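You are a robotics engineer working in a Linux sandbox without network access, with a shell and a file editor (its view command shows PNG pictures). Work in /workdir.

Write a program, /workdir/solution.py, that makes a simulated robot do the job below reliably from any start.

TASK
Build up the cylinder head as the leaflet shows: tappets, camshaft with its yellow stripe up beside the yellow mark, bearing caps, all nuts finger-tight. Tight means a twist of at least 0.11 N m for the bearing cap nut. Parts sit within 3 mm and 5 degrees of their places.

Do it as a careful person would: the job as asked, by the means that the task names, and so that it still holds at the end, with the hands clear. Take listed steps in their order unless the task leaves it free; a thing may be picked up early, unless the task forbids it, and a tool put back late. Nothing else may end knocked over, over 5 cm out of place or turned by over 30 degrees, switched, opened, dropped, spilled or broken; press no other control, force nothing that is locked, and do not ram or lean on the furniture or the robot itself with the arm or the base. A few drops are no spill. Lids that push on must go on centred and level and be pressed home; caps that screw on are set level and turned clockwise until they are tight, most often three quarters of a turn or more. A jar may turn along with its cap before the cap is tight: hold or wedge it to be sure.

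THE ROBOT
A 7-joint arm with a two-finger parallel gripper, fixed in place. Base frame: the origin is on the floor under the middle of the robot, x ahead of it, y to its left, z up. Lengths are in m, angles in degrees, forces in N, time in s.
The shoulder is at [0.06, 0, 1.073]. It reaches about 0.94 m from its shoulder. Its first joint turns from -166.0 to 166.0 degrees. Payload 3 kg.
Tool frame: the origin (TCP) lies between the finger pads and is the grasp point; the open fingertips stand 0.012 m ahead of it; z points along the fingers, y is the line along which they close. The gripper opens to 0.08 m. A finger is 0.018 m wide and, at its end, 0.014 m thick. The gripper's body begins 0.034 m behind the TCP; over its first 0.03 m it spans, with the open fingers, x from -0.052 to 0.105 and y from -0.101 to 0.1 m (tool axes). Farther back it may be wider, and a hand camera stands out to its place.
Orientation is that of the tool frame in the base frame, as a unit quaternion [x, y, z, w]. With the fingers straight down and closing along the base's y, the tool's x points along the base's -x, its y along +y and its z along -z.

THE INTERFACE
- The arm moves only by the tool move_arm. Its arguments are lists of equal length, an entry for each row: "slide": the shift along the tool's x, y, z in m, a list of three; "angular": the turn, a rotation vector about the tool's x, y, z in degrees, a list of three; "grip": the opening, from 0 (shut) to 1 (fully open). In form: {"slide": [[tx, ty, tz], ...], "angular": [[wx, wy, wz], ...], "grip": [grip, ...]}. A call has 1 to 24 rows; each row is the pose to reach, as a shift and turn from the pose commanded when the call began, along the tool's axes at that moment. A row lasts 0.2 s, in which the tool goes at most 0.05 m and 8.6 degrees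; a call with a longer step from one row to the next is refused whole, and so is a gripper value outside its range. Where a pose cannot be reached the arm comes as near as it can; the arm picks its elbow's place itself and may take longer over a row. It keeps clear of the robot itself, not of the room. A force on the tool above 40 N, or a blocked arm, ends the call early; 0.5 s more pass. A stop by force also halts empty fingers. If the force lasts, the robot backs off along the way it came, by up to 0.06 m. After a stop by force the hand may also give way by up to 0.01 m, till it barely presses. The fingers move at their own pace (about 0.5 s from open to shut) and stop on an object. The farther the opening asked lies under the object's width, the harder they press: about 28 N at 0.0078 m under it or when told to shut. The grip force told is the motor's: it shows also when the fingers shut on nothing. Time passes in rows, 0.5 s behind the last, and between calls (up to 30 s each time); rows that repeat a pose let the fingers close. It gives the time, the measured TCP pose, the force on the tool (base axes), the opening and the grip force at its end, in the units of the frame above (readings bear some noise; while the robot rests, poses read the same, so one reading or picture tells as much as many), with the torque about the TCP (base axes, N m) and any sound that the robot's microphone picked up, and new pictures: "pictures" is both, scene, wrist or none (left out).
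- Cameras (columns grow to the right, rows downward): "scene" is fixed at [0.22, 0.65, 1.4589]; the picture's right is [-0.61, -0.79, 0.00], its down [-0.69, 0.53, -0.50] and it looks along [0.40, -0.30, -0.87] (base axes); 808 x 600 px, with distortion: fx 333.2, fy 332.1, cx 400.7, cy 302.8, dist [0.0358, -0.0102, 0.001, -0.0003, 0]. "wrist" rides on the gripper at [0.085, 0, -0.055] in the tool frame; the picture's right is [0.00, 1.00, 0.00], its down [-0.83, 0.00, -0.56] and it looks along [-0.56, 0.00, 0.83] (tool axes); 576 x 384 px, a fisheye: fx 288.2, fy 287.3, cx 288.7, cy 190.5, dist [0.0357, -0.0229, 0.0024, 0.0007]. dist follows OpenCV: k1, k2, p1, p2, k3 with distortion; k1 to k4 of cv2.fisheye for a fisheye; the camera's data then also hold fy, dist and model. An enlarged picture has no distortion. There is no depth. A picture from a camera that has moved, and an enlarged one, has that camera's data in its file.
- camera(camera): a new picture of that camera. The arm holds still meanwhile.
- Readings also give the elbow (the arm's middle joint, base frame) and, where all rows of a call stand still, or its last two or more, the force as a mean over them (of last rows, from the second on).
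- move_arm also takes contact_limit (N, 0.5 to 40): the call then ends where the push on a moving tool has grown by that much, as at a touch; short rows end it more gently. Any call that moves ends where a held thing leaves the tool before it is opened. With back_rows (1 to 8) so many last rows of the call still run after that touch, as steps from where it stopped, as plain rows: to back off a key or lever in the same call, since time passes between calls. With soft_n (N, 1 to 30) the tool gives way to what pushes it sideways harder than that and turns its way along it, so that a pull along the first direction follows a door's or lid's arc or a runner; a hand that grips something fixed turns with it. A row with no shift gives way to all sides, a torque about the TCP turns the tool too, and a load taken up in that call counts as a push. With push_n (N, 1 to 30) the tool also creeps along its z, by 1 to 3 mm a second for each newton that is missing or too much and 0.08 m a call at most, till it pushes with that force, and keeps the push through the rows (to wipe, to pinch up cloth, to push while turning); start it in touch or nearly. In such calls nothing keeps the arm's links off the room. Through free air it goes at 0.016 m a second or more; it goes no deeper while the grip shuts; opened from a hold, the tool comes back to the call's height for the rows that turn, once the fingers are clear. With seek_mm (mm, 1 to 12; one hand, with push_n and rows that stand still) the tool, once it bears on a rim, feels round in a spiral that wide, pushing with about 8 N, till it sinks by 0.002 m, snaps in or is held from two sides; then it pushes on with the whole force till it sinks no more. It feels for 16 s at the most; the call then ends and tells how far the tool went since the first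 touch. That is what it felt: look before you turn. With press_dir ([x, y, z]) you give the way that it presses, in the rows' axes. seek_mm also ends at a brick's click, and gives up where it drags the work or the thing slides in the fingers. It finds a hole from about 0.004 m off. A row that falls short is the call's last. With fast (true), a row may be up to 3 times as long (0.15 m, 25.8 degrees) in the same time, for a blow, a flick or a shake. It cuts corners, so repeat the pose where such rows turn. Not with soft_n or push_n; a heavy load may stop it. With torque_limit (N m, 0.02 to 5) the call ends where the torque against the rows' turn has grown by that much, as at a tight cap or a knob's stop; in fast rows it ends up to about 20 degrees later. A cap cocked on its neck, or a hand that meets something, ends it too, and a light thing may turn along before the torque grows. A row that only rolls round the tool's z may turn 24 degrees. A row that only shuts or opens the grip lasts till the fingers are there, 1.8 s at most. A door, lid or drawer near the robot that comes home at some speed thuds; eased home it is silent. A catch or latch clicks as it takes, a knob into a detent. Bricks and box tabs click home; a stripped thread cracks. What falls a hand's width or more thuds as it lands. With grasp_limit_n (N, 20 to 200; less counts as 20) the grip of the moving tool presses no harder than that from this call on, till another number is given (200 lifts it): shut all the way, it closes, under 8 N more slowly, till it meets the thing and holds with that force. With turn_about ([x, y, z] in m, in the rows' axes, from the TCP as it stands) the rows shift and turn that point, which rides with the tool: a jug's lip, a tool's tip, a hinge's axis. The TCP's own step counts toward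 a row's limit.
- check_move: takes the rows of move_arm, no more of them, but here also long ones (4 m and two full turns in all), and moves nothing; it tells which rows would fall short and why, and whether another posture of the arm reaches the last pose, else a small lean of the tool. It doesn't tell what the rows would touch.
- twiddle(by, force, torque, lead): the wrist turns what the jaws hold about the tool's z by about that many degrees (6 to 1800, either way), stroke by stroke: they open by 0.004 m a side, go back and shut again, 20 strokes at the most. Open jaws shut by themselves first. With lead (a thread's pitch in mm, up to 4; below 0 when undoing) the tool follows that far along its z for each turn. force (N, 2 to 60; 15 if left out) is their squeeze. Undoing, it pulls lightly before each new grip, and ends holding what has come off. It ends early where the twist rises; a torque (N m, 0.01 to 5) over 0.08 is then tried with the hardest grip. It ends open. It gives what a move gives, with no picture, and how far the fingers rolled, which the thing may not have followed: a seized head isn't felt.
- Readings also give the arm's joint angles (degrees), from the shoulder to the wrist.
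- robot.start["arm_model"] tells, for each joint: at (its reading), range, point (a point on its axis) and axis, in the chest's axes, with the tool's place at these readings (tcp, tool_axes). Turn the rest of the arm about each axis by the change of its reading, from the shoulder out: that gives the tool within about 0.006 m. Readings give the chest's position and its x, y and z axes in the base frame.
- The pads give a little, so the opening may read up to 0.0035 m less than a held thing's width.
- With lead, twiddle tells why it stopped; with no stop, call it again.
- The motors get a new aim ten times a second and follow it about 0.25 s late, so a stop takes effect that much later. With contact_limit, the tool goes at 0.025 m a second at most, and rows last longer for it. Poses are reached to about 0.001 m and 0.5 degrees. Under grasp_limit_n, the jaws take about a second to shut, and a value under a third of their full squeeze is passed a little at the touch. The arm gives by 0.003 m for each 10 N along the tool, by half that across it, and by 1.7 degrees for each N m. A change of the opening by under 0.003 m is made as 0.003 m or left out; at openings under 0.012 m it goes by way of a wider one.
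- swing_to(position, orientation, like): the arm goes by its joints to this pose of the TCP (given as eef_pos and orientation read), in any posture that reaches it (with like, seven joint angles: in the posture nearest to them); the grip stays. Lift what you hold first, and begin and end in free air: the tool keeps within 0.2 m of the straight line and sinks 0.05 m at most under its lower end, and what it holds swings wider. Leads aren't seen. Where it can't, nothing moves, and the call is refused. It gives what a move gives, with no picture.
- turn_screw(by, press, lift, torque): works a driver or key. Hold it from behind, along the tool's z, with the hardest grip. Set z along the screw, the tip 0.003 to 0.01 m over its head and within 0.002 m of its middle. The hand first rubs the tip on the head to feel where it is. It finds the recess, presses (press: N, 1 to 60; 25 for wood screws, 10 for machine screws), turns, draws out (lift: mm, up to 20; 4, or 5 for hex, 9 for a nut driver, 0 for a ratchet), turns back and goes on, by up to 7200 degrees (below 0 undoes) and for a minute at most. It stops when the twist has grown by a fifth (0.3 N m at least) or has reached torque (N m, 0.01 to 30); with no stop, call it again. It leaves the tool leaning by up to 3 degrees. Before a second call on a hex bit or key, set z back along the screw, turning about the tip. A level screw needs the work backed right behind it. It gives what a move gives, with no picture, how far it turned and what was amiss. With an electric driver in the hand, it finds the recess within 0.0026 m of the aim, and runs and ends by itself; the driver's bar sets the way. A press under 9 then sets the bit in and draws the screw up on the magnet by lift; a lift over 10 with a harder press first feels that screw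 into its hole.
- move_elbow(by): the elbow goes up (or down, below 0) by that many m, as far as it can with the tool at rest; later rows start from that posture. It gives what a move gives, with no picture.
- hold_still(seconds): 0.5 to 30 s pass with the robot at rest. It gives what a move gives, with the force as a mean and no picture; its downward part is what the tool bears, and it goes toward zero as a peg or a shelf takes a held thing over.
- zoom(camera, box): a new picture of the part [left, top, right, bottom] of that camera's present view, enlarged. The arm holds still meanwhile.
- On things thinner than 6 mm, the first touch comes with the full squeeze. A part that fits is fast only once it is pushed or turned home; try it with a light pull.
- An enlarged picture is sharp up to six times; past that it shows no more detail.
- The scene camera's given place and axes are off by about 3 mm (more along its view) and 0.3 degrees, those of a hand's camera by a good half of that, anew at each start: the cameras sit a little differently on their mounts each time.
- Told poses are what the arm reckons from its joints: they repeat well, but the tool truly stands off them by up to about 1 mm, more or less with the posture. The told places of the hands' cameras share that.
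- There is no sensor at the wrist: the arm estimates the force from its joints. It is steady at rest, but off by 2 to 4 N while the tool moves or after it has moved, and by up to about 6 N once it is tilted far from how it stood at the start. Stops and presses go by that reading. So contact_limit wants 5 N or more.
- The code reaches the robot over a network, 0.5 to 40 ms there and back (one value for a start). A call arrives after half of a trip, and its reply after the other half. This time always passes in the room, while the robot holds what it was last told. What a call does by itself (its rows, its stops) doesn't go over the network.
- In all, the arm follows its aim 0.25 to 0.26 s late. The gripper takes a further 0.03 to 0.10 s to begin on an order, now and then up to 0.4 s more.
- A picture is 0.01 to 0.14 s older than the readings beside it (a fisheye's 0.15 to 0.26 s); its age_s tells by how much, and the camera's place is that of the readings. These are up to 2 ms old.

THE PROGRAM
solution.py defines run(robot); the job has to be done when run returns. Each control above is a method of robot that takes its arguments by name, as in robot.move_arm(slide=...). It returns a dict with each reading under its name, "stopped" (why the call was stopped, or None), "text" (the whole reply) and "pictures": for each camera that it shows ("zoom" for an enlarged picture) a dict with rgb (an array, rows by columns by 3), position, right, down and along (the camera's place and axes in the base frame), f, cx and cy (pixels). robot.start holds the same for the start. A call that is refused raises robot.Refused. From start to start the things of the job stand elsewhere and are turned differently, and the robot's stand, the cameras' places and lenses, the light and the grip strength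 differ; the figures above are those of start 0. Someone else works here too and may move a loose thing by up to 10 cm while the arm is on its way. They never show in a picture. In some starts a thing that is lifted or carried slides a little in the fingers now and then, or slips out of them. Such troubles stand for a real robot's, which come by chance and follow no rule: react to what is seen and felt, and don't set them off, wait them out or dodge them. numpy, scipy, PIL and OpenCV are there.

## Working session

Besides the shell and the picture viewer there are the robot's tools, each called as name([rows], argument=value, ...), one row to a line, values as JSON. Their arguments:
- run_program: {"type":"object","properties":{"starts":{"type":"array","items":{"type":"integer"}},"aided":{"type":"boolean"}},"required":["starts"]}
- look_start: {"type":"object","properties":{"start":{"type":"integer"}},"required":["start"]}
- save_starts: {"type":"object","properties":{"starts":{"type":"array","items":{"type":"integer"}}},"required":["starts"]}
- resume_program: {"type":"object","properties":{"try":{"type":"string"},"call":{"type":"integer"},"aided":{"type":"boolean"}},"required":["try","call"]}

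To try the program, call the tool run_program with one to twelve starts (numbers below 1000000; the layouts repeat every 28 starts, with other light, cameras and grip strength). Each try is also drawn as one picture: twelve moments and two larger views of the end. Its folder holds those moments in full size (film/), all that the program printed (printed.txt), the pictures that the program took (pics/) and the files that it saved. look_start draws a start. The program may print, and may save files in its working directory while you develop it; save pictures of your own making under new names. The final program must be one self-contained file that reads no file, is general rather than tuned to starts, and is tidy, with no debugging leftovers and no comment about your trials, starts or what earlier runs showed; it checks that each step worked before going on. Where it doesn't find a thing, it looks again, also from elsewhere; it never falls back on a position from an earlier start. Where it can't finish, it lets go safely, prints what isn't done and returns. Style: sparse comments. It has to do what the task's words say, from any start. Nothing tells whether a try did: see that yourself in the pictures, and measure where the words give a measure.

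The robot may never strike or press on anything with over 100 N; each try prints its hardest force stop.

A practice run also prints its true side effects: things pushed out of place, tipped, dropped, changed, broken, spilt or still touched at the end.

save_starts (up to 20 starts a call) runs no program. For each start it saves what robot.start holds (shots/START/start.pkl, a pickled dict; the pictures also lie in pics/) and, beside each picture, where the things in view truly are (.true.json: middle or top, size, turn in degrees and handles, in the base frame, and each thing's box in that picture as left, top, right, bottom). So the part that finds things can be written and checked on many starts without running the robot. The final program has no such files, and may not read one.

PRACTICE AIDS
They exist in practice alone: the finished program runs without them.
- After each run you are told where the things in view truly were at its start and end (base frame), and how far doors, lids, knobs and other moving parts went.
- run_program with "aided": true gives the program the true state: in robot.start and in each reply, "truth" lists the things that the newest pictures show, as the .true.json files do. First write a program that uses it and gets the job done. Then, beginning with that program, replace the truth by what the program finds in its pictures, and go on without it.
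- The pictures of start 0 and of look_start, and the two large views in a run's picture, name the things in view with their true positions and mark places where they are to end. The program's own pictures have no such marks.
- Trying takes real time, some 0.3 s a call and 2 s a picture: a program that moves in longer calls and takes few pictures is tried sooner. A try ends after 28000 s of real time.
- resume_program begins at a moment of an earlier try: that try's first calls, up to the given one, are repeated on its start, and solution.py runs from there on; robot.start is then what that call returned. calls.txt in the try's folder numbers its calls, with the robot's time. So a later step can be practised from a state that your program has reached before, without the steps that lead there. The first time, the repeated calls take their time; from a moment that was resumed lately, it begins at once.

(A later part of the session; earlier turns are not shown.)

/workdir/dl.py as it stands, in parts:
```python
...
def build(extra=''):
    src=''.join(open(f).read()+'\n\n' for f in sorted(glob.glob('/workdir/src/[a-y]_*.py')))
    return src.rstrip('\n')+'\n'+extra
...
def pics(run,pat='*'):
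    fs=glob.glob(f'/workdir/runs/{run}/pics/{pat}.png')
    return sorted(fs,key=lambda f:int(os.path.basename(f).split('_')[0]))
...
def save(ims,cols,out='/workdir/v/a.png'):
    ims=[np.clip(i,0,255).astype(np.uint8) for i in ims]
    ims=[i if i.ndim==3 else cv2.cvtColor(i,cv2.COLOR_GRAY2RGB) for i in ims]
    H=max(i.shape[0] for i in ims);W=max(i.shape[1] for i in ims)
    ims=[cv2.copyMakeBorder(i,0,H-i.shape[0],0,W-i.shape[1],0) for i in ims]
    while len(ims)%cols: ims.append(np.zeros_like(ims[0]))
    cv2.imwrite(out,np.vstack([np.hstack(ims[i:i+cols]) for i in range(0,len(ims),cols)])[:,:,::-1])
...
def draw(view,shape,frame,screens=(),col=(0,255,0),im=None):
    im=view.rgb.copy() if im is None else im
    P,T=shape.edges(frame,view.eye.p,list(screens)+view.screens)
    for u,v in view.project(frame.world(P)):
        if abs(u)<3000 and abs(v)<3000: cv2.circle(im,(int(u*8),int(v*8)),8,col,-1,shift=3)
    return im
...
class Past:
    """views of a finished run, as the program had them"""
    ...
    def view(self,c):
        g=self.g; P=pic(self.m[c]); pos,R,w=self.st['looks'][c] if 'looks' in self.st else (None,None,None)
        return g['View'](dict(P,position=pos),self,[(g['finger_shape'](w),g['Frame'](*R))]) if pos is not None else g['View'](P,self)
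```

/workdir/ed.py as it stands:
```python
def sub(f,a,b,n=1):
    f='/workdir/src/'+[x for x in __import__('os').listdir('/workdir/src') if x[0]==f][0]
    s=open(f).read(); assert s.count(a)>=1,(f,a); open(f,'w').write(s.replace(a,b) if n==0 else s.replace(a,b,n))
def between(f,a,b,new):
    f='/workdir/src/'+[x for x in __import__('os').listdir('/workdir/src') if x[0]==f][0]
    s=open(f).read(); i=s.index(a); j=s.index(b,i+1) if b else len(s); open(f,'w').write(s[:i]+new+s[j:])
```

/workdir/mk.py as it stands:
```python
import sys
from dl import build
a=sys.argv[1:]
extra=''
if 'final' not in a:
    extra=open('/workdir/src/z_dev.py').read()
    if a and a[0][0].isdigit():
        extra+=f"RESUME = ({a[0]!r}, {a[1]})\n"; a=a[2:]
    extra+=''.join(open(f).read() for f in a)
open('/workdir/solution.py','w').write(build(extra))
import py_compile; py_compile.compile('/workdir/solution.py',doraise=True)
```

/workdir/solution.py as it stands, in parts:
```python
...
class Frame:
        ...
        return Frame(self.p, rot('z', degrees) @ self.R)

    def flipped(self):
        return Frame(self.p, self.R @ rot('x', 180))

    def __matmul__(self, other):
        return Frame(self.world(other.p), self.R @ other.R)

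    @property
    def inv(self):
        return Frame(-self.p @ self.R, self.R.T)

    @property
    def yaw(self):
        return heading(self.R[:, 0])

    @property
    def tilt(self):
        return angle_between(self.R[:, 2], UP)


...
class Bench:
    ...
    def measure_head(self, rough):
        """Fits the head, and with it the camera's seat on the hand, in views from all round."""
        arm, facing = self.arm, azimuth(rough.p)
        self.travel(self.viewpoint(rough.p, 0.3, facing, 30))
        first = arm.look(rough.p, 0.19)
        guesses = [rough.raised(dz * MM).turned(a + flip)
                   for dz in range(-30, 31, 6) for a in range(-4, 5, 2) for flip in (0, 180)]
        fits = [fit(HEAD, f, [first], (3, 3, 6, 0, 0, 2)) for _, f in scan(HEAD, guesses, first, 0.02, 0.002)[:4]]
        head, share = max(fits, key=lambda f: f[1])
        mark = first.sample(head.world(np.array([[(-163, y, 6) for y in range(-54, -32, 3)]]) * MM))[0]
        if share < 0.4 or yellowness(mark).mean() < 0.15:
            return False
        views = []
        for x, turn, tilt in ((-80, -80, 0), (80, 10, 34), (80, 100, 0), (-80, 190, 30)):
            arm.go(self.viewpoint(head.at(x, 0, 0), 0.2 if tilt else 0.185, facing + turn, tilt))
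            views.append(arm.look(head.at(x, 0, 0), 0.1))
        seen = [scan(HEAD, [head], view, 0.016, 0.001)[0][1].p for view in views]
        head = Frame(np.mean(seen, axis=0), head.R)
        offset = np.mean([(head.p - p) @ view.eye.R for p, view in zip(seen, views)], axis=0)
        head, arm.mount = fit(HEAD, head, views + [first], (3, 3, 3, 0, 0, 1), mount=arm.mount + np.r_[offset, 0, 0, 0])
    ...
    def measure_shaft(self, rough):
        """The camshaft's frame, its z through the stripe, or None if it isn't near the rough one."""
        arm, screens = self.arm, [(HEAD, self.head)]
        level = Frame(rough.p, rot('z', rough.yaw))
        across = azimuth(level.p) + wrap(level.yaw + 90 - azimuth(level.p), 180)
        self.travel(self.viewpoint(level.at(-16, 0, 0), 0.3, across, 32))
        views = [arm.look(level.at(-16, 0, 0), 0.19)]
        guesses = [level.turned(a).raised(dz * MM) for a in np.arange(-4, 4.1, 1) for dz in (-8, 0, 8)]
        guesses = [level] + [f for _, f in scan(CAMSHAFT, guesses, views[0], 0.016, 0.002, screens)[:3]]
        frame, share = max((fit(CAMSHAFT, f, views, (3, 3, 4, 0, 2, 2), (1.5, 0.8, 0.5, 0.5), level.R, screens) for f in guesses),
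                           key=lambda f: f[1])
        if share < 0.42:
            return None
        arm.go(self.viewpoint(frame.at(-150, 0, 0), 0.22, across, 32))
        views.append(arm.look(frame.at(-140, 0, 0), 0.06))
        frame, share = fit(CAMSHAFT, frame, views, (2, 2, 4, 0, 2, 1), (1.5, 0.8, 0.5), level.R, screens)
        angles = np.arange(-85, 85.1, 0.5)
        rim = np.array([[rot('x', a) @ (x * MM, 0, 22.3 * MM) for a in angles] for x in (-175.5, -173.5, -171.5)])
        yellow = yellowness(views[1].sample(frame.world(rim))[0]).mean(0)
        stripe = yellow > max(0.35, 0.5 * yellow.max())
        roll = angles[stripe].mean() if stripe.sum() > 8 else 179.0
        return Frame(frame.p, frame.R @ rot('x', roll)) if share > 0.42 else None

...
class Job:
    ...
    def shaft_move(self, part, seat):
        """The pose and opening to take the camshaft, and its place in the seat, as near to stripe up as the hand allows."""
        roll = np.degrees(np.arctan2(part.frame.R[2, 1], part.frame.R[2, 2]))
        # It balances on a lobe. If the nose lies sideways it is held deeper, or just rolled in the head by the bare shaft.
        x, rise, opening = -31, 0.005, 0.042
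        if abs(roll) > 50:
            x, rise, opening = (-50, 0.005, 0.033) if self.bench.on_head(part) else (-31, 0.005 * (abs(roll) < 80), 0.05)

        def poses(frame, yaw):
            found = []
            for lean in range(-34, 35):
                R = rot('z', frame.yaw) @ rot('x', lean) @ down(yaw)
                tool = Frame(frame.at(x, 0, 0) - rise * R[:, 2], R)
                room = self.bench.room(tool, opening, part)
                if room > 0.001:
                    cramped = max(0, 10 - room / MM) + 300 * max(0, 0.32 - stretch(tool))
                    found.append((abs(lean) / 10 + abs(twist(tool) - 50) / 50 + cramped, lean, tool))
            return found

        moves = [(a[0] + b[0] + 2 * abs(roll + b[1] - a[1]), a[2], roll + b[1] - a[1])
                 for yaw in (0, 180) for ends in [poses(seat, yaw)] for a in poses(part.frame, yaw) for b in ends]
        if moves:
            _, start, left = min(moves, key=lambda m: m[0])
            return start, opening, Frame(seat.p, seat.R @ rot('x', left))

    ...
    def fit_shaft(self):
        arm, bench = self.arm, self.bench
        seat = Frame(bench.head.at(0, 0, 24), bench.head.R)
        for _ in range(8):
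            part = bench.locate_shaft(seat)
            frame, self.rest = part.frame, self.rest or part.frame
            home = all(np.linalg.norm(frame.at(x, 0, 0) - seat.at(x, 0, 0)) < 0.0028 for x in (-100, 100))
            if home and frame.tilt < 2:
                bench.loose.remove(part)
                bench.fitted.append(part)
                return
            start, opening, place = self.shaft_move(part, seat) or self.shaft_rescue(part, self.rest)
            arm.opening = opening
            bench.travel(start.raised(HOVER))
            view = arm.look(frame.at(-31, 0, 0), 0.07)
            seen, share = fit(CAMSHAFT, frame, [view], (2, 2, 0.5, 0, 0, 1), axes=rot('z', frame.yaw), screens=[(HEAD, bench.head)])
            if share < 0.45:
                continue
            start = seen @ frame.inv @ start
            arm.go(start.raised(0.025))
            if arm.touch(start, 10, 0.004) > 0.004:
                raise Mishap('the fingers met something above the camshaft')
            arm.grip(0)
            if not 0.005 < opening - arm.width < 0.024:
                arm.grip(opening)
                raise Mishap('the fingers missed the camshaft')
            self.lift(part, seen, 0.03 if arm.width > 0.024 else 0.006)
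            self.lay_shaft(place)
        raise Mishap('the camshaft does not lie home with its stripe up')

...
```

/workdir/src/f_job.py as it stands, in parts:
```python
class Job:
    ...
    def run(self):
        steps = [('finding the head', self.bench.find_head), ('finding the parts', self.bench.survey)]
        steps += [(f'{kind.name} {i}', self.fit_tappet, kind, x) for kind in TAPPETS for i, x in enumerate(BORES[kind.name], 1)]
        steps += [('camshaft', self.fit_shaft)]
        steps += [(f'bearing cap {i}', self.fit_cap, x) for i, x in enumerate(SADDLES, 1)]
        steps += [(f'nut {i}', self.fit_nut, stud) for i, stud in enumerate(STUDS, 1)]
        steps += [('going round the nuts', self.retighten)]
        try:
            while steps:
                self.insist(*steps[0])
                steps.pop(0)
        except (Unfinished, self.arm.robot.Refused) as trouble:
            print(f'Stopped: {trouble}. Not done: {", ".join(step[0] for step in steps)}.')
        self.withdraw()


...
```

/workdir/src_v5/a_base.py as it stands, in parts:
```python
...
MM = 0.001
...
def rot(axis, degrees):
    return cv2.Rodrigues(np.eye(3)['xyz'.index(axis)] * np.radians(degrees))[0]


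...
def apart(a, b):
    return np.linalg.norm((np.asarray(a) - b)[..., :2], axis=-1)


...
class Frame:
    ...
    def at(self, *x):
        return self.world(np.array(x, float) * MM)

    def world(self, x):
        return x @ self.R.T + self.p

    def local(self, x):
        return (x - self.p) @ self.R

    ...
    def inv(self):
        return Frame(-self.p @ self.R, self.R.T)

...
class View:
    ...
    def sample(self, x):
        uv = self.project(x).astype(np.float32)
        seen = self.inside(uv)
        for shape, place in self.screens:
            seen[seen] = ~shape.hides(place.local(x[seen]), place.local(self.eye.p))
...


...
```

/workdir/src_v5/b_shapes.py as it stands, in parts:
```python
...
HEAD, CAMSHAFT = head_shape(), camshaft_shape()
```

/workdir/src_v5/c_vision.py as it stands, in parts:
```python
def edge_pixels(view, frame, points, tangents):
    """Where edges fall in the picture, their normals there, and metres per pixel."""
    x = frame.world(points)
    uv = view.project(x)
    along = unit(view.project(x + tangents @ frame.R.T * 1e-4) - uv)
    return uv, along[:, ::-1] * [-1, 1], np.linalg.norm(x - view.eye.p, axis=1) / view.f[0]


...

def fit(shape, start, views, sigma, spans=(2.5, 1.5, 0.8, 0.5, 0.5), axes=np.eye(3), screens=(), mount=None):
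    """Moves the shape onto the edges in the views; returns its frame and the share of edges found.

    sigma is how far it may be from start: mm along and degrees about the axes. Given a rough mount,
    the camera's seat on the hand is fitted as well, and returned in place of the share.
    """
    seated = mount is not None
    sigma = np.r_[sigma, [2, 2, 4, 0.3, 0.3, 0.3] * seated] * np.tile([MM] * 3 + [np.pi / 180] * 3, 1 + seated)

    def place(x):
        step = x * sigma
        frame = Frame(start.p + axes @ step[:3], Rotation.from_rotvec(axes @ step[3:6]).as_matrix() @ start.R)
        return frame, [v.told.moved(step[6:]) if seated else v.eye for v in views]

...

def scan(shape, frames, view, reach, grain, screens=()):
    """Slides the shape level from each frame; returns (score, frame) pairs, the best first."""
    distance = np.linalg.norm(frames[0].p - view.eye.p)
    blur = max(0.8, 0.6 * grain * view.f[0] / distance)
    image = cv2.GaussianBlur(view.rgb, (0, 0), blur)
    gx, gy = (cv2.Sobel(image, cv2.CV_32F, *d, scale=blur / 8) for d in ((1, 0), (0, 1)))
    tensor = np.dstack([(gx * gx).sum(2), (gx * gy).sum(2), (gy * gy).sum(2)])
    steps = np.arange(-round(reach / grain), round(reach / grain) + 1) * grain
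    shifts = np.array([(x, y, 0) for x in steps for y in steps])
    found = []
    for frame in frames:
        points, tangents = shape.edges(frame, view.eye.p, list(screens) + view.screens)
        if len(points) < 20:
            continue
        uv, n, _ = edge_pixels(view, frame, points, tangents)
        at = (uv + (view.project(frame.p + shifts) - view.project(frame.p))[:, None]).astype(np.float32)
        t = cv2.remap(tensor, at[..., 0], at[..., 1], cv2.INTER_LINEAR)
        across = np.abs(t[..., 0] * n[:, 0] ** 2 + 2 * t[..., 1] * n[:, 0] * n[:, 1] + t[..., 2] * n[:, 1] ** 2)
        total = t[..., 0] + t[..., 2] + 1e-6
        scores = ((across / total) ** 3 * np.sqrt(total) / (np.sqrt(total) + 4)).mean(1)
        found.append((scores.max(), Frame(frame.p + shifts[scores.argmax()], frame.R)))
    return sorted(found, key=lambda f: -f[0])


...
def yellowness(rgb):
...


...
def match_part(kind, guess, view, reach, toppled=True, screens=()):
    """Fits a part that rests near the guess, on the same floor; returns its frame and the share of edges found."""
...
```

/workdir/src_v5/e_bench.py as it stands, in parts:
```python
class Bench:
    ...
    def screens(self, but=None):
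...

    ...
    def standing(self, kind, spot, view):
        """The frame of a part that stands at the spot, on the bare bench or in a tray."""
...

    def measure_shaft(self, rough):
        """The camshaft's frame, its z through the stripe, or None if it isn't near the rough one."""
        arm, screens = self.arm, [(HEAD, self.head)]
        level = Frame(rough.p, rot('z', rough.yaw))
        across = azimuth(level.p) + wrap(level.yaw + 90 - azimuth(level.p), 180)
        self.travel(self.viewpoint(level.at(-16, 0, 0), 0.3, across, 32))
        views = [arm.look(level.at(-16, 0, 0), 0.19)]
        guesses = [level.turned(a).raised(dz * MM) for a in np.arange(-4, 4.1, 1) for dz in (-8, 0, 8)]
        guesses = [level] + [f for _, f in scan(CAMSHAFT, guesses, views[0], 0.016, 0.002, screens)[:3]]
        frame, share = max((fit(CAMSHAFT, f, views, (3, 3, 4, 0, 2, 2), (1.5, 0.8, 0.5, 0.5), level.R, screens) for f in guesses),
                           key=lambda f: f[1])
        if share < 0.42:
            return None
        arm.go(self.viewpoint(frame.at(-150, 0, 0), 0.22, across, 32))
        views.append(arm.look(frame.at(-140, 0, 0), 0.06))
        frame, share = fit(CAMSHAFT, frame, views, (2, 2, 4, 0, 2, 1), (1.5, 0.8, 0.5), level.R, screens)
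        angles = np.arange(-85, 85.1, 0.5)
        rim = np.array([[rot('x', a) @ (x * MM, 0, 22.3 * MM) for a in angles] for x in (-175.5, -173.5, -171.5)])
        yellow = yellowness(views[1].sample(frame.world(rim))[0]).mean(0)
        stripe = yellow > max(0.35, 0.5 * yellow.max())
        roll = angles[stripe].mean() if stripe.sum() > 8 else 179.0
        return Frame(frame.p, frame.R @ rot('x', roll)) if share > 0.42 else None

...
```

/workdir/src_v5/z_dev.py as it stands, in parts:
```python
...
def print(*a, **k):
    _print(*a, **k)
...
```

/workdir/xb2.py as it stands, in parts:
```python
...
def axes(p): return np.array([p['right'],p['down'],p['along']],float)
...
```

```bash
cd /workdir && cat dl.py; cat t7.py | head -40; ls runs/053_start91/pics | head -50
```

```text
import os; os.environ.setdefault("OPENBLAS_NUM_THREADS","1"); os.environ.setdefault("OMP_NUM_THREADS","1")
import json,glob,os,sys,cv2,numpy as np
def build(extra=''):
    src=''.join(open(f).read()+'\n\n' for f in sorted(glob.glob('/workdir/src/[a-y]_*.py')))
    return src.rstrip('\n')+'\n'+extra
def pic(f):
    f=f.rsplit('.',1)[0] if f.endswith(('.png','.json')) else f
    p=json.load(open(f+'.json')); p['rgb']=cv2.imread(f+'.png')[:,:,::-1].copy(); return p
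def pics(run,pat='*'):
    fs=glob.glob(f'/workdir/runs/{run}/pics/{pat}.png')
    return sorted(fs,key=lambda f:int(os.path.basename(f).split('_')[0]))
def truth0(s):
    t=[]
    for f in glob.glob(f'/workdir/shots/{s%28}/pics/*.true.json'):
        for x in json.load(open(f))['things']:
            if not any(x['centre']==y['centre'] for y in t): t.append(x)
    return t
def save(ims,cols,out='/workdir/v/a.png'):
    ims=[np.clip(i,0,255).astype(np.uint8) for i in ims]
    ims=[i if i.ndim==3 else cv2.cvtColor(i,cv2.COLOR_GRAY2RGB) for i in ims]
    H=max(i.shape[0] for i in ims);W=max(i.shape[1] for i in ims)
    ims=[cv2.copyMakeBorder(i,0,H-i.shape[0],0,W-i.shape[1],0) for i in ims]
    while len(ims)%cols: ims.append(np.zeros_like(ims[0]))
    cv2.imwrite(out,np.vstack([np.hstack(ims[i:i+cols]) for i in range(0,len(ims),cols)])[:,:,::-1])
def hand_of(g,v,width):
    cam=g['Frame']([0.085,0,-0.055],np.array([[0,1,0],[-0.827,0,-0.5622],[-0.5622,0,0.827]]).T)
    return [(g['finger_shape'](width), v.told@cam.inv)]
def draw(view,shape,frame,screens=(),col=(0,255,0),im=None):
    im=view.rgb.copy() if im is None else im
    P,T=shape.edges(frame,view.eye.p,list(screens)+view.screens)
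    for u,v in view.project(frame.world(P)):
        if abs(u)<3000 and abs(v)<3000: cv2.circle(im,(int(u*8),int(v*8)),8,col,-1,shift=3)
    return im
def callpics(run):
    """call number -> picture file"""
    cs=[l.split() for l in open(f'/workdir/runs/{run}/calls.txt')]
    out={}
    for name in ('zoom','wrist'):
        ns=[int(c[0]) for c in cs if c[-1]==('zoom' if name=='zoom' else 'camera')]
        fs=[f for f in pics(run,'*_'+name) if not os.path.basename(f).startswith('000_')]
        out.update(zip(ns[len(ns)-len(fs):],fs))
    return out
def show(run,calls,cols=3,size=None):
    m=callpics(run); ims=[]
    for c in calls:
        im=pic(m[c])['rgb']
        if size: im=cv2.resize(im,(size,round(size*im.shape[0]/im.shape[1])),interpolation=cv2.INTER_AREA)
        cv2.putText(im,str(c),(5,22),0,0.8,(0,255,0),2); ims.append(im)
    save(ims,cols)
class Past:
    """views of a finished run, as the program had them"""
    def __init__(self,g,key):
        import pickle,re
        self.g=g; self.run=glob.glob(f'/workdir/runs/{key}*')[0].split('/')[-1]
        self.st=st=pickle.load(open(f'/workdir/runs/{self.run}/state.pkl','rb'))
        self.mount,self.white=st['mount'],st['white']; self.m=callpics(self.run)
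        self.head=st['head'] and g['Frame'](*st['head'])
    def view(self,c):
        g=self.g; P=pic(self.m[c]); pos,R,w=self.st['looks'][c] if 'looks' in self.st else (None,None,None)
        return g['View'](dict(P,position=pos),self,[(g['finger_shape'](w),g['Frame'](*R))]) if pos is not None else g['View'](P,self)
from dl import *; import pickle
exec(build())
KINDS = {k.name: k for k in (LARGE, SMALL, CAP, NUT, SHAFT)}
def load(run, call):
    d=pickle.load(open(f'/workdir/runs/{run}/ckpt_{call}.pkl','rb'))
    b=Bench(None)
    b.head, b.level, b.tint, b.bare = Frame(*d['head']), d['level'], d['tint'], d['bare']
    b.front = Frame(*d['front']) if 'front' in d else Frame(b.head.at(0, -260, 0), b.head.turned(180).R)
    for f, h, c in d['fixed']:
        x = Block(b.head, (0, 0, 0), (1, 1, 1)); x.frame, x.half, x.corner = Frame(*f), h, c; b.fixed.append(x)
    b.loose = [Part(KINDS[k], Frame(*f)) for k, f in d['loose']]; b.fitted = [Part(KINDS[k], Frame(*f)) for k, f in d['fitted']]
    return b
def job(b):
    j=Job.__new__(Job); j.bench=b; j.missed=[]; j.dropped=set(); return j
194_zoom.json
194_zoom.png
195_wrist.json
195_wrist.png
197_zoom.json
197_zoom.png
199_wrist.json
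199_wrist.png
201_wrist.json
201_wrist.png
203_wrist.json
203_wrist.png
206_wrist.json
206_wrist.png
208_wrist.json
208_wrist.png
210_zoom.json
210_zoom.png
212_zoom.json
212_zoom.png
214_zoom.json
214_zoom.png
221_wrist.json
221_wrist.png
228_zoom.json
228_zoom.png
231_zoom.json
231_zoom.png
233_zoom.json
233_zoom.png
239_wrist.json
239_wrist.png
247_zoom.json
247_zoom.png
249_zoom.json
249_zoom.png
251_zoom.json
251_zoom.png
256_wrist.json
256_wrist.png
264_zoom.json
264_zoom.png
266_zoom.json
266_zoom.png
268_zoom.json
268_zoom.png
274_wrist.json
274_wrist.png
281_zoom.json
281_zoom.png
```

```bash
cd /workdir && cat > t32.py <<'EOF'
from dl import *
exec(build())
P=Past(globals(),'053_start91')
print(sorted(P.m)[:40], sorted(P.st['looks'])[:40])
fits={c:(p,R) for c,k,p,R,*_ in P.st['fits'] if k=='camshaft'}
ims=[]
zs=pics('053_start91','*_zoom')
lk=sorted(P.st['looks'])
allp=[f for f in pics('053_start91') if 'scene' not in f]
print(len(lk),len(allp),allp[:3])
m=dict(zip(lk,allp[-len(lk):]))
P.m=m
for c in (214,230,246,262):
    v=P.view(c); f=Frame(*fits[c])
    im=draw(v,CAMSHAFT,f,[(HEAD,P.head)])
    ims.append(im)
save(ims,2)
EOF
python3 t32.py
```

```text
[163, 164, 166, 168, 170, 172, 174, 176, 178, 180, 182, 188, 195, 197, 199, 205, 212, 214, 216, 221, 228, 230, 232, 237, 244, 246, 248, 253, 260, 262] [166, 168, 170, 172, 174, 176, 178, 180, 182, 188, 195, 197, 199, 205, 212, 214, 216, 221, 228, 230, 232, 237, 244, 246, 248, 253, 260, 262]
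28 30 ['/workdir/runs/053_start91/pics/194_zoom.png', '/workdir/runs/053_start91/pics/195_wrist.png', '/workdir/runs/053_start91/pics/197_zoom.png']
```

View /workdir/v/a.png

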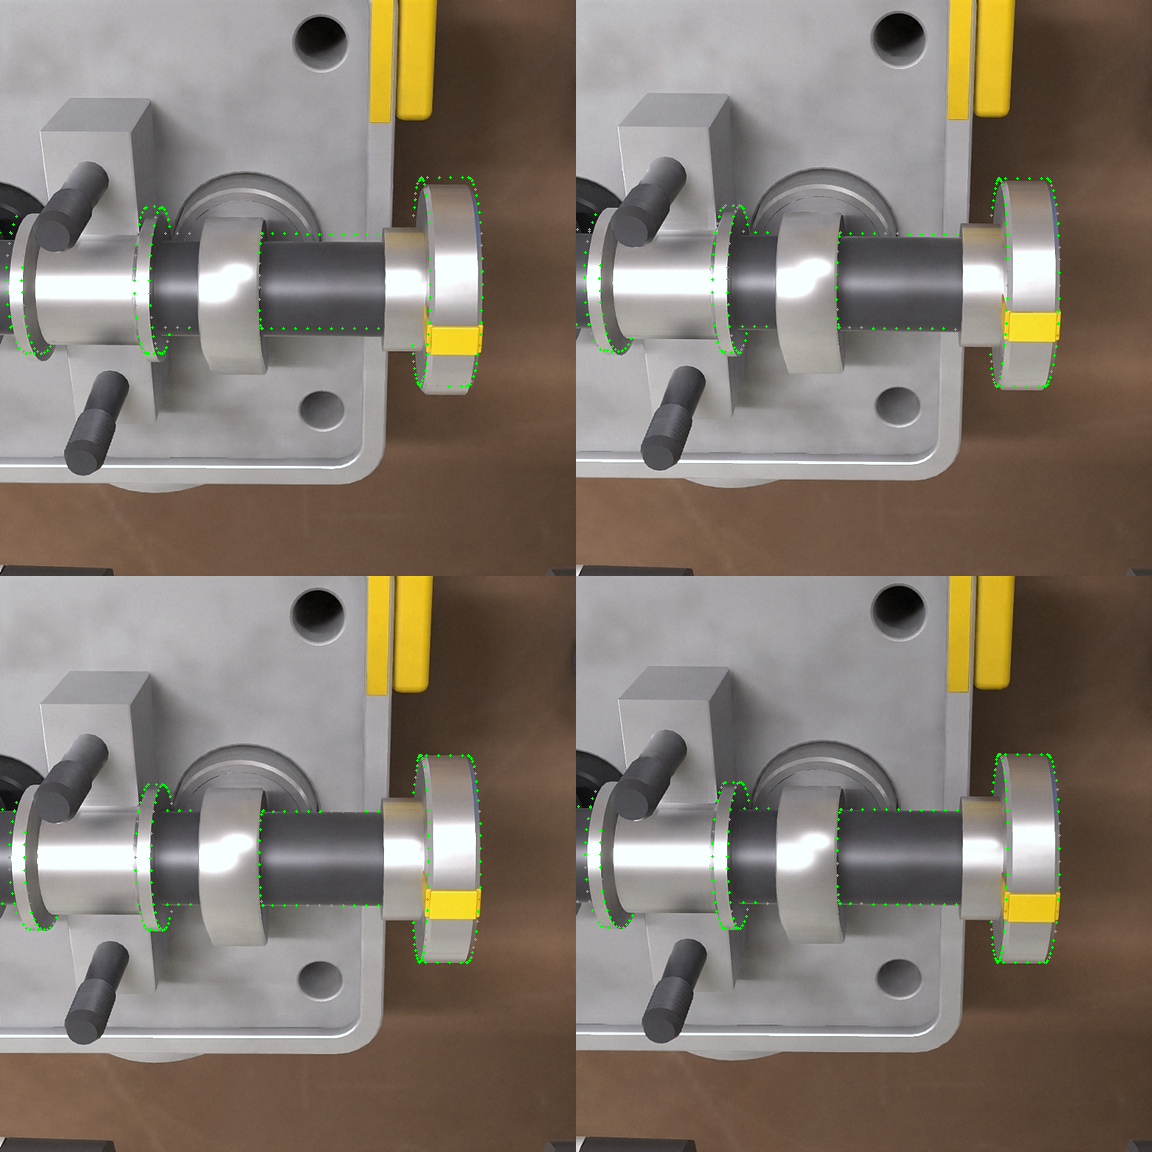

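```bash
cd /workdir && cat > t33.py <<'EOF'
from dl import *
exec(build())
import re
from multiprocessing import Pool
def stripe(view,frame):
    angles = np.arange(-85, 85.1, 0.5)
    rim = np.array([[rot('x', a) @ (x * MM, 0, 22.3 * MM) for a in angles] for x in (-175.5, -173.5, -171.5)])
    yellow = yellowness(view.sample(frame.world(rim))[0]).mean(0)
    s = yellow > max(0.35, 0.5 * yellow.max())
    return angles[s].mean() if s.sum() > 8 else 179.0
def one(run):
    out=[]
    try: P=Past(globals(),run)
    except Exception as e: return out
    if not P.st.get('looks') or P.head is None: return out
    lk=sorted(P.st['looks']); allp=[f for f in pics(P.run) if 'scene' not in f]
    P.m=dict(zip(lk,allp[-len(lk):]))
    seat=Frame(P.head.at(0,0,24),P.head.R)
    F=[(c,p,R) for c,k,p,R,*_ in P.st['fits'] if k=='camshaft']
    for c in sorted({c for c,p,R in F}):
        fs=[f for f in F if f[0]==c]
        if len(fs)!=1 or sum(f[0]==c-2 for f in F)!=4 or np.linalg.norm(fs[0][1]-seat.p)>0.0045: continue
        old=Frame(*fs[0][1:]); views=[P.view(c-2),P.view(c)]; screens=[(HEAD,P.head)]
        level=Frame(old.p,rot('z',old.yaw))
        tr=[x['tilt'] for x in P.st['truths'].get(c,[]) if x['name']=='camshaft']
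        res=lambda f:[np.round(seat.local(f.at(x,0,0))/MM-[x,0,0],1).tolist() for x in (-100,100)]
        r0=stripe(views[1],old)
        close=fit(CAMSHAFT,old,views[1:],(2,3,0,0,0,0.3),axes=level.R,screens=screens)[0]
        r1=stripe(views[1],close)
        sh=[]
        for v in views:
            seen,s=fit(HEAD,P.head,[v],(1.5,1.5,2,0.3,0.3,0.2),screens=[(CAMSHAFT,old)]); sh.append(round(s,2))
            v.eye=P.head@seen.inv@v.eye
        new,s=fit(CAMSHAFT,old,views,(2,2,4,0,2,1),axes=level.R,screens=screens)
        r2=stripe(views[1],new)
        close=fit(CAMSHAFT,new,views[1:],(2,3,0,0,0,0.3),axes=level.R,screens=screens)[0]
        r3=stripe(views[1],close)
        out.append(f"{P.run} {c} old {res(old)} new {res(new)} sh {sh} {s:.2f} roll {r0:.1f} {r1:.1f} {r2:.1f} {r3:.1f} true {tr}")
    return out
runs=[os.path.basename(r) for k in ('037','039','041','051','052','053') for r in sorted(glob.glob(f'/workdir/runs/{k}_*'))]
with Pool(6) as p:
    for o in p.map(one,runs):
        for l in o: print(l.replace('np.float64',''))
EOF
python3 t33.py 2>&1 | sed 's/_start/ /; s/, /,/g'
```

```text
037 27 134 old [[1.2,0.2,0.5],[1.2,0.5,3.3]] new [[0.6,0.5,-0.7],[0.6,0.6,2.5]] sh [(0.86),(0.58)] 0.56 roll 0.0 0.0 0.0 0.0 true []
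037 27 150 old [[0.9,0.0,1.2],[0.9,0.5,1.4]] new [[0.6,0.4,-0.6],[0.6,0.6,2.5]] sh [(0.88),(0.59)] 0.56 roll 0.2 0.5 -0.2 0.0 true []
037 31 171 old [[0.7,0.3,-0.3],[0.7,0.4,1.2]] new [[0.5,0.4,-0.7],[0.5,0.7,1.6]] sh [(0.81),(0.66)] 0.55 roll -0.5 0.0 -0.2 -0.2 true []
037 32 165 old [[1.4,0.5,-0.4],[1.4,0.5,0.1]] new [[0.7,0.2,-0.7],[0.7,0.7,1.9]] sh [(0.88),(0.64)] 0.55 roll 0.0 0.2 0.0 0.2 true []
037 39 134 old [[1.2,0.7,-0.2],[1.2,1.1,2.2]] new [[0.8,0.5,-0.5],[0.8,0.7,3.0]] sh [(0.84),(0.73)] 0.55 roll 1.0 1.0 1.5 1.5 true []
037 44 172 old [[0.8,0.8,-0.4],[0.8,0.7,0.2]] new [[1.0,0.9,-0.6],[1.0,1.0,-0.0]] sh [(0.87),(0.61)] 0.53 roll -0.5 -0.5 -0.5 -0.5 true []
037 45 167 old [[1.2,0.6,-0.5],[1.2,0.3,0.7]] new [[1.1,0.7,-0.4],[1.1,0.7,-0.5]] sh [(0.9),(0.65)] 0.53 roll 0.0 0.0 0.8 0.2 true []
037 48 139 old [[1.2,0.9,0.2],[1.2,0.6,1.4]] new [[0.7,0.3,-0.6],[0.6,0.5,2.7]] sh [(0.85),(0.6)] 0.58 roll 0.5 0.5 0.5 0.5 true []
037 50 149 old [[0.8,1.0,-0.7],[0.8,1.3,0.5]] new [[0.7,0.4,-0.7],[0.7,0.8,2.4]] sh [(0.88),(0.69)] 0.56 roll 6.5 6.8 7.0 6.5 true []
037 50 165 old [[0.8,1.1,-0.2],[0.8,1.0,2.4]] new [[0.7,0.5,-0.7],[0.7,0.7,2.8]] sh [(0.87),(0.71)] 0.56 roll 0.8 1.2 1.2 1.5 true []
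037 52 157 old [[0.2,0.5,0.3],[0.2,-0.7,2.8]] new [[0.2,0.5,0.0],[0.2,0.1,0.7]] sh [(0.86),(0.65)] 0.53 roll 1.0 1.0 1.0 1.0 true []
037 52 173 old [[0.9,0.9,-0.8],[0.9,-0.0,-0.0]] new [[1.0,0.8,-0.4],[1.0,0.3,-0.3]] sh [(0.83),(0.63)] 0.55 roll 1.5 1.5 1.5 1.5 true []
037 54 146 old [[0.5,1.1,-1.2],[0.5,0.7,2.5]] new [[0.1,0.6,-0.2],[0.1,0.5,1.7]] sh [(0.88),(0.57)] 0.56 roll 0.0 0.5 1.0 1.0 true []
039 16 178 old [[0.6,0.6,-0.3],[0.6,0.3,-0.4]] new [[0.9,0.7,-0.4],[0.9,1.0,-1.1]] sh [(0.89),(0.58)] 0.52 roll -0.8 -0.8 -0.8 -0.8 true []
039 17 161 old [[1.0,1.0,0.1],[1.0,0.8,0.7]] new [[1.0,0.6,-0.3],[1.0,0.8,0.2]] sh [(0.9),(0.6)] 0.56 roll 0.0 0.0 0.0 0.0 true []
039 22 140 old [[0.2,1.0,-0.1],[0.2,1.1,0.4]] new [[0.1,0.3,-0.9],[0.1,0.8,1.5]] sh [(0.82),(0.62)] 0.56 roll 0.5 0.8 0.5 0.8 true []
039 24 175 old [[1.0,0.6,0.7],[1.0,-1.4,2.9]] new [[1.0,0.6,-0.2],[1.0,-1.0,2.1]] sh [(0.84),(0.62)] 0.54 roll 0.0 0.2 0.5 0.2 true []
039 24 191 old [[1.2,0.4,1.0],[1.2,-0.7,3.7]] new [[1.1,0.5,0.2],[1.0,-0.7,3.2]] sh [(0.84),(0.67)] 0.52 roll -0.2 -0.5 -0.5 -1.0 true []
039 24 207 old [[1.0,0.9,0.0],[1.0,-0.4,1.6]] new [[1.0,0.7,-0.1],[1.0,-0.3,1.8]] sh [(0.83),(0.67)] 0.51 roll -0.5 -0.5 -0.2 -0.8 true []
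039 26 284 old [[1.0,2.3,-0.5],[1.0,1.1,-0.0]] new [[0.9,0.9,-0.5],[0.9,0.9,0.7]] sh [(0.87),(0.62)] 0.55 roll -0.2 0.2 0.0 0.0 true []
039 3 202 old [[0.1,0.2,-0.3],[0.1,0.9,1.7]] new [[-0.2,0.4,-0.4],[-0.3,0.8,3.6]] sh [(0.87),(0.63)] 0.57 roll -0.8 -0.8 -0.8 -0.8 true []
039 4 172 old [[1.1,0.7,-1.2],[1.1,0.4,0.7]] new [[0.8,0.6,-0.8],[0.7,0.8,2.1]] sh [(0.87),(0.7)] 0.56 roll -0.5 -0.5 -0.5 -0.5 true []
041 57 266 old [[0.8,0.8,-0.3],[0.8,0.2,2.0]] new [[0.9,0.8,-0.1],[0.9,0.2,2.6]] sh [(0.84),(0.72)] 0.56 roll -0.8 0.2 0.2 0.2 true [0]
041 86 276 old [[1.1,0.6,0.3],[1.1,-0.6,1.8]] new [[1.0,0.7,-0.2],[1.0,0.4,1.2]] sh [(0.87),(0.65)] 0.53 roll 0.2 0.2 0.2 0.2 true [0]
051 82 270 old [[0.3,1.2,0.0],[0.3,0.9,2.5]] new [[0.1,0.6,-0.1],[0.1,1.2,2.6]] sh [(0.84),(0.54)] 0.54 roll 179.0 179.0 179.0 179.0 true [126]
051 82 302 old [[0.5,1.5,-0.1],[0.5,0.7,0.9]] new [[0.2,1.2,-0.5],[0.2,0.6,0.9]] sh [(0.85),(0.58)] 0.52 roll -3.0 -2.5 -3.0 -2.5 true [3]
051 82 318 old [[1.1,1.0,-0.8],[1.1,0.9,-0.0]] new [[0.5,0.8,-0.6],[0.5,1.0,0.0]] sh [(0.83),(0.6)] 0.53 roll 0.0 0.2 0.0 0.2 true [0]
052 65 283 old [[0.7,0.5,0.1],[0.7,-0.3,1.7]] new [[0.5,0.7,-0.3],[0.5,0.8,-0.1]] sh [(0.89),(0.6)] 0.55 roll -1.0 -0.5 -1.0 -1.0 true [1]
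053 91 214 old [[1.1,0.8,0.5],[1.1,-0.6,3.3]] new [[1.2,0.7,-0.1],[1.1,-0.1,1.5]] sh [(0.89),(0.63)] 0.57 roll -5.5 -0.8 -0.2 -0.8 true [1]
053 91 230 old [[0.9,1.0,0.1],[0.9,-0.0,1.5]] new [[1.0,0.6,-0.4],[1.0,0.2,0.1]] sh [(0.89),(0.63)] 0.56 roll 3.0 4.5 5.0 4.8 true [5]
053 91 246 old [[0.7,1.1,0.2],[0.7,0.5,0.8]] new [[0.7,0.7,-0.4],[0.7,0.5,0.3]] sh [(0.89),(0.63)] 0.58 roll 2.0 2.0 2.0 2.0 true [2]
053 91 262 old [[1.2,1.2,0.0],[1.2,0.5,0.7]] new [[1.1,0.9,-0.4],[1.1,0.6,0.1]] sh [(0.89),(0.65)] 0.58 roll 0.5 0.5 0.5 0.5 true [1]
```

```bash
cd /workdir && python3 - <<'EOF'
from ed import *
sub('e','''        angles = np.arange(-85, 85.1, 0.5)
''','''        outline = fit(CAMSHAFT, frame, views[1:], (2, 3, 0, 0, 0, 0.3), axes=level.R, screens=screens)[0]
        angles = np.arange(-85, 85.1, 0.5)
''')
sub('e','views[1].sample(frame.world(rim))','views[1].sample(outline.world(rim))')
sub('a','''    @property
    def tilt(self):''','''    @property
    def roll(self):
        return np.degrees(np.arctan2(self.R[2, 1], self.R[2, 2]))

    @property
    def tilt(self):''')
sub('f','''        roll = np.degrees(np.arctan2(part.frame.R[2, 1], part.frame.R[2, 2]))
''','''        roll = part.frame.roll
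''')
sub('f','''            home = all(np.linalg.norm(frame.at(x, 0, 0) - seat.at(x, 0, 0)) < 0.0028 for x in (-100, 100))
            if home and frame.tilt < 2:
''','''            off = np.array([frame.at(x, 0, 0) - seat.at(x, 0, 0) for x in (-100, 100)]) @ seat.R / MM
            if (abs(off) < [(3, 3, 2), (3, 3, 6)]).all() and abs(frame.roll) < 2.2:
''')
EOF
python3 mk.py final && wc solution.py && awk 'length>130' solution.py
```

```text
 1505  9093 72074 solution.py
            self.reply = self.robot.swing_to(position=high.p.tolist(), orientation=Rotation.from_matrix(high.R).as_quat().tolist(),
            frame, share = fit(kind.shape, found, [view], (2, 2, 0, 0, 0, 8 * (period > 10)), (1.5, 0.8, 0.5, 0.5), screens=screens)
            head, arm.mount = fit(HEAD, head.raised(error), views + [first], (3, 3, 0, 0, 0, 1), (1.5, 0.8, 0.5, 0.5), mount=arm.mount)
                    hits.append((kind, *match_part(kind, self.standing(kind, spot, view), view, 0.012 + 0.006 * any_way, any_way)))
        near = [(shape, place) for shape, place in self.screens(part) if shape in (HEAD, CAMSHAFT) or apart(place.p, guess.p) < 0.07]
            seen, share = fit(CAMSHAFT, frame, [view], (2, 2, 0.5, 0, 0, 1), axes=rot('z', frame.yaw), screens=[(HEAD, bench.head)])
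```

```bash
cd /workdir && python3 - <<'EOF'
from ed import *
sub('a','''            self.reply = self.robot.swing_to(position=high.p.tolist(), orientation=Rotation.from_matrix(high.R).as_quat().tolist(),
                                             like=[angle, -20, 0, 130, 0, 70, -80])''','''            self.reply = self.robot.swing_to(position=high.p.tolist(), like=[angle, -20, 0, 130, 0, 70, -80],
                                             orientation=Rotation.from_matrix(high.R).as_quat().tolist())''')
sub('c','''            frame, share = fit(kind.shape, found, [view], (2, 2, 0, 0, 0, 8 * (period > 10)), (1.5, 0.8, 0.5, 0.5), screens=screens)
''','''            frame, share = fit(kind.shape, found, [view], (2, 2, 0, 0, 0, 8 * (period > 10)), FINE, screens=screens)
''')
sub('c','def edge_pixels(','''FINE = (1.5, 0.8, 0.5, 0.5)
COARSE = (2.5, *FINE)


def edge_pixels(''')
sub('c','spans=(2.5, 1.5, 0.8, 0.5, 0.5)','spans=COARSE')
sub('c','''    sigma is how far it may be from start: mm along and degrees about the axes. Given a rough mount,
    the camera's seat on the hand is fitted as well, and returned in place of the share.''','''    sigma is how far it may be from start: mm along and degrees about the axes; spans is how far edges are sought
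    in each round (mm). Given a rough mount, the camera's seat on the hand is fitted too, and returned for the share.''')
sub('e','(3, 3, 0, 0, 0, 1), (1.5, 0.8, 0.5, 0.5), mount=arm.mount)','(3, 3, 0, 0, 0, 1), FINE, mount=arm.mount)')
sub('e','''                    hits.append((kind, *match_part(kind, self.standing(kind, spot, view), view, 0.012 + 0.006 * any_way, any_way)))
''','''                    guess = self.standing(kind, spot, view)
                    hits.append((kind, *match_part(kind, guess, view, 0.018 if any_way else 0.012, any_way)))
''')
sub('e','''        near = [(shape, place) for shape, place in self.screens(part) if shape in (HEAD, CAMSHAFT) or apart(place.p, guess.p) < 0.07]
''','''        near = [(shape, f) for shape, f in self.screens(part) if shape in (HEAD, CAMSHAFT) or apart(f.p, guess.p) < 0.07]
''')
sub('e','''        frame, share = max((fit(CAMSHAFT, f, views, (3, 3, 4, 0, 2, 2), (1.5, 0.8, 0.5, 0.5), level.R, screens) for f in guesses),
                           key=lambda f: f[1])
''','''        frame, share = best(fit(CAMSHAFT, f, views, (3, 3, 4, 0, 2, 2), FINE, level.R, screens) for f in guesses)
''')
sub('f','''            seen, share = fit(CAMSHAFT, frame, [view], (2, 2, 0.5, 0, 0, 1), axes=rot('z', frame.yaw), screens=[(HEAD, bench.head)])
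''','''            seen, share = fit(CAMSHAFT, frame, [view], (2, 2, 0.5, 0, 0, 1), COARSE, rot('z', frame.yaw), [(HEAD, bench.head)])
''')
sub('c','def scan(shape,','''def best(fits):
    return max(fits, key=lambda f: f[1], default=(None, 0.0))


def scan(shape,''')
EOF
grep -n "key=lambda f: f\[1\]\|\bbest\b" src/[a-f]*.py
```

```text
src/c_vision.py:14:    """Offset and strength of the best colour step within span pixels along each normal."""
src/c_vision.py:73:def best(fits):
src/c_vision.py:74:    return max(fits, key=lambda f: f[1], default=(None, 0.0))
src/c_vision.py:78:    """Slides the shape level from each frame; returns (score, frame) pairs, the best first."""
src/c_vision.py:122:        best = (-1.0, None)
src/c_vision.py:134:            if score[at] > best[0]:
src/c_vision.py:135:                best = (score[at], Frame(self.points[at], rot('z', yaw)))
src/c_vision.py:136:        return best
src/c_vision.py:192:    best = (guess, 0.0)
src/c_vision.py:194:        if i and (not toppled or i == 1 and best[1] > 0.8):
src/c_vision.py:201:            best = max(best, (frame, share), key=lambda f: f[1])
src/c_vision.py:202:    return best
src/d_parts.py:45:        best = np.argmin(outcome + 0.2 * angle_between(UPS, up) + 99 * (self is NUT) * (TILTS > 40))
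src/d_parts.py:46:        return TILTS[best], left[best]
src/e_bench.py:69:        head, share = max(fits, key=lambda f: f[1])
src/e_bench.py:203:            frame, share = max([(f, s - 0.06) for f, s in leaning] + [(frame, share)], key=lambda f: f[1])
src/e_bench.py:243:        frame, share = best(fit(CAMSHAFT, f, views, (3, 3, 4, 0, 2, 2), FINE, level.R, screens) for f in guesses)
src/f_job.py:26:        best = (np.inf, None)
src/f_job.py:28:            if price >= best[0]:
src/f_job.py:32:            if room > -0.003 and price < best[0] and bench.room(grasp.poised, grasp.opening, grasp.part) > 0.002:
src/f_job.py:33:                best = (price, grasp)
src/f_job.py:34:        return best[1]
src/f_job.py:89:        frame, share = max(fits, key=lambda f: f[1])
src/f_job.py:172:        frame, share = max(fits, key=lambda f: f[1])
src/f_job.py:286:        frame, share = max(fits, key=lambda f: f[1])
```

```bash
cd /workdir && python3 - <<'EOF'
from ed import *
import re
sub('c','def best(fits):','def best_fit(fits):')
sub('e','frame, share = best(fit(','frame, share = best_fit(fit(')
sub('c','best = max(best, (frame, share), key=lambda f: f[1])','best = best_fit([best, (frame, share)])')
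sub('e','head, share = max(fits, key=lambda f: f[1])','head, share = best_fit(fits)')
sub('e','frame, share = max([(f, s - 0.06) for f, s in leaning] + [(frame, share)], key=lambda f: f[1])','frame, share = best_fit([(f, s - 0.06) for f, s in leaning] + [(frame, share)])')
p='/workdir/src/f_job.py'; s=open(p).read().replace('max(fits, key=lambda f: f[1])','best_fit(fits)'); open(p,'w').write(s)
sub('e','''        mark = first.sample(head.world(np.array([[(-163, y, 6) for y in range(-54, -32, 3)]]) * MM))[0]
        if share < 0.4 or yellowness(mark).mean() < 0.15:
''','''        mark = np.array([[(-163, y, 6) for y in range(-54, -32, 3)]]) * MM
        if share < 0.4 or yellowness(first.sample(head.world(mark))[0]).mean() < 0.15:
''')
sub('f','except (Unfinished, self.arm.robot.Refused) as trouble:','except Exception as trouble:')
EOF
cat > unused.py <<'EOF'
import ast,re,collections
s=open('/workdir/solution.py').read(); t=ast.parse(s)
names=[n.name for n in ast.walk(t) if isinstance(n,(ast.FunctionDef,ast.ClassDef))]
names+=[x.id for n in t.body if isinstance(n,ast.Assign) for tt in n.targets for x in ast.walk(tt) if isinstance(x,ast.Name)]
names+=[n.attr for n in ast.walk(t) if isinstance(n,ast.Attribute) and isinstance(n.ctx,ast.Store)]
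loads=collections.Counter([n.id for n in ast.walk(t) if isinstance(n,ast.Name) and isinstance(n.ctx,ast.Load)]+[n.attr for n in ast.walk(t) if isinstance(n,ast.Attribute) and isinstance(n.ctx,ast.Load)])
print('unused',sorted({n for n in names if not loads[n] and not n.startswith('__')}))
for f in ast.walk(t):
    if isinstance(f,ast.FunctionDef):
        st={n.id for n in ast.walk(f) if isinstance(n,ast.Name) and isinstance(n.ctx,ast.Store)}|{a.arg for a in f.args.args}
        ld={n.id for n in ast.walk(f) if isinstance(n,ast.Name) and isinstance(n.ctx,ast.Load)}
        u=st-ld-{'_','self'}
        if u: print(f.name,u)
print([ (i+1,len(l)) for i,l in enumerate(s.split('\n')) if len(l)>130])
EOF
python3 mk.py final && python3 unused.py; python3 mk.py
```

```text
unused []
[]
```

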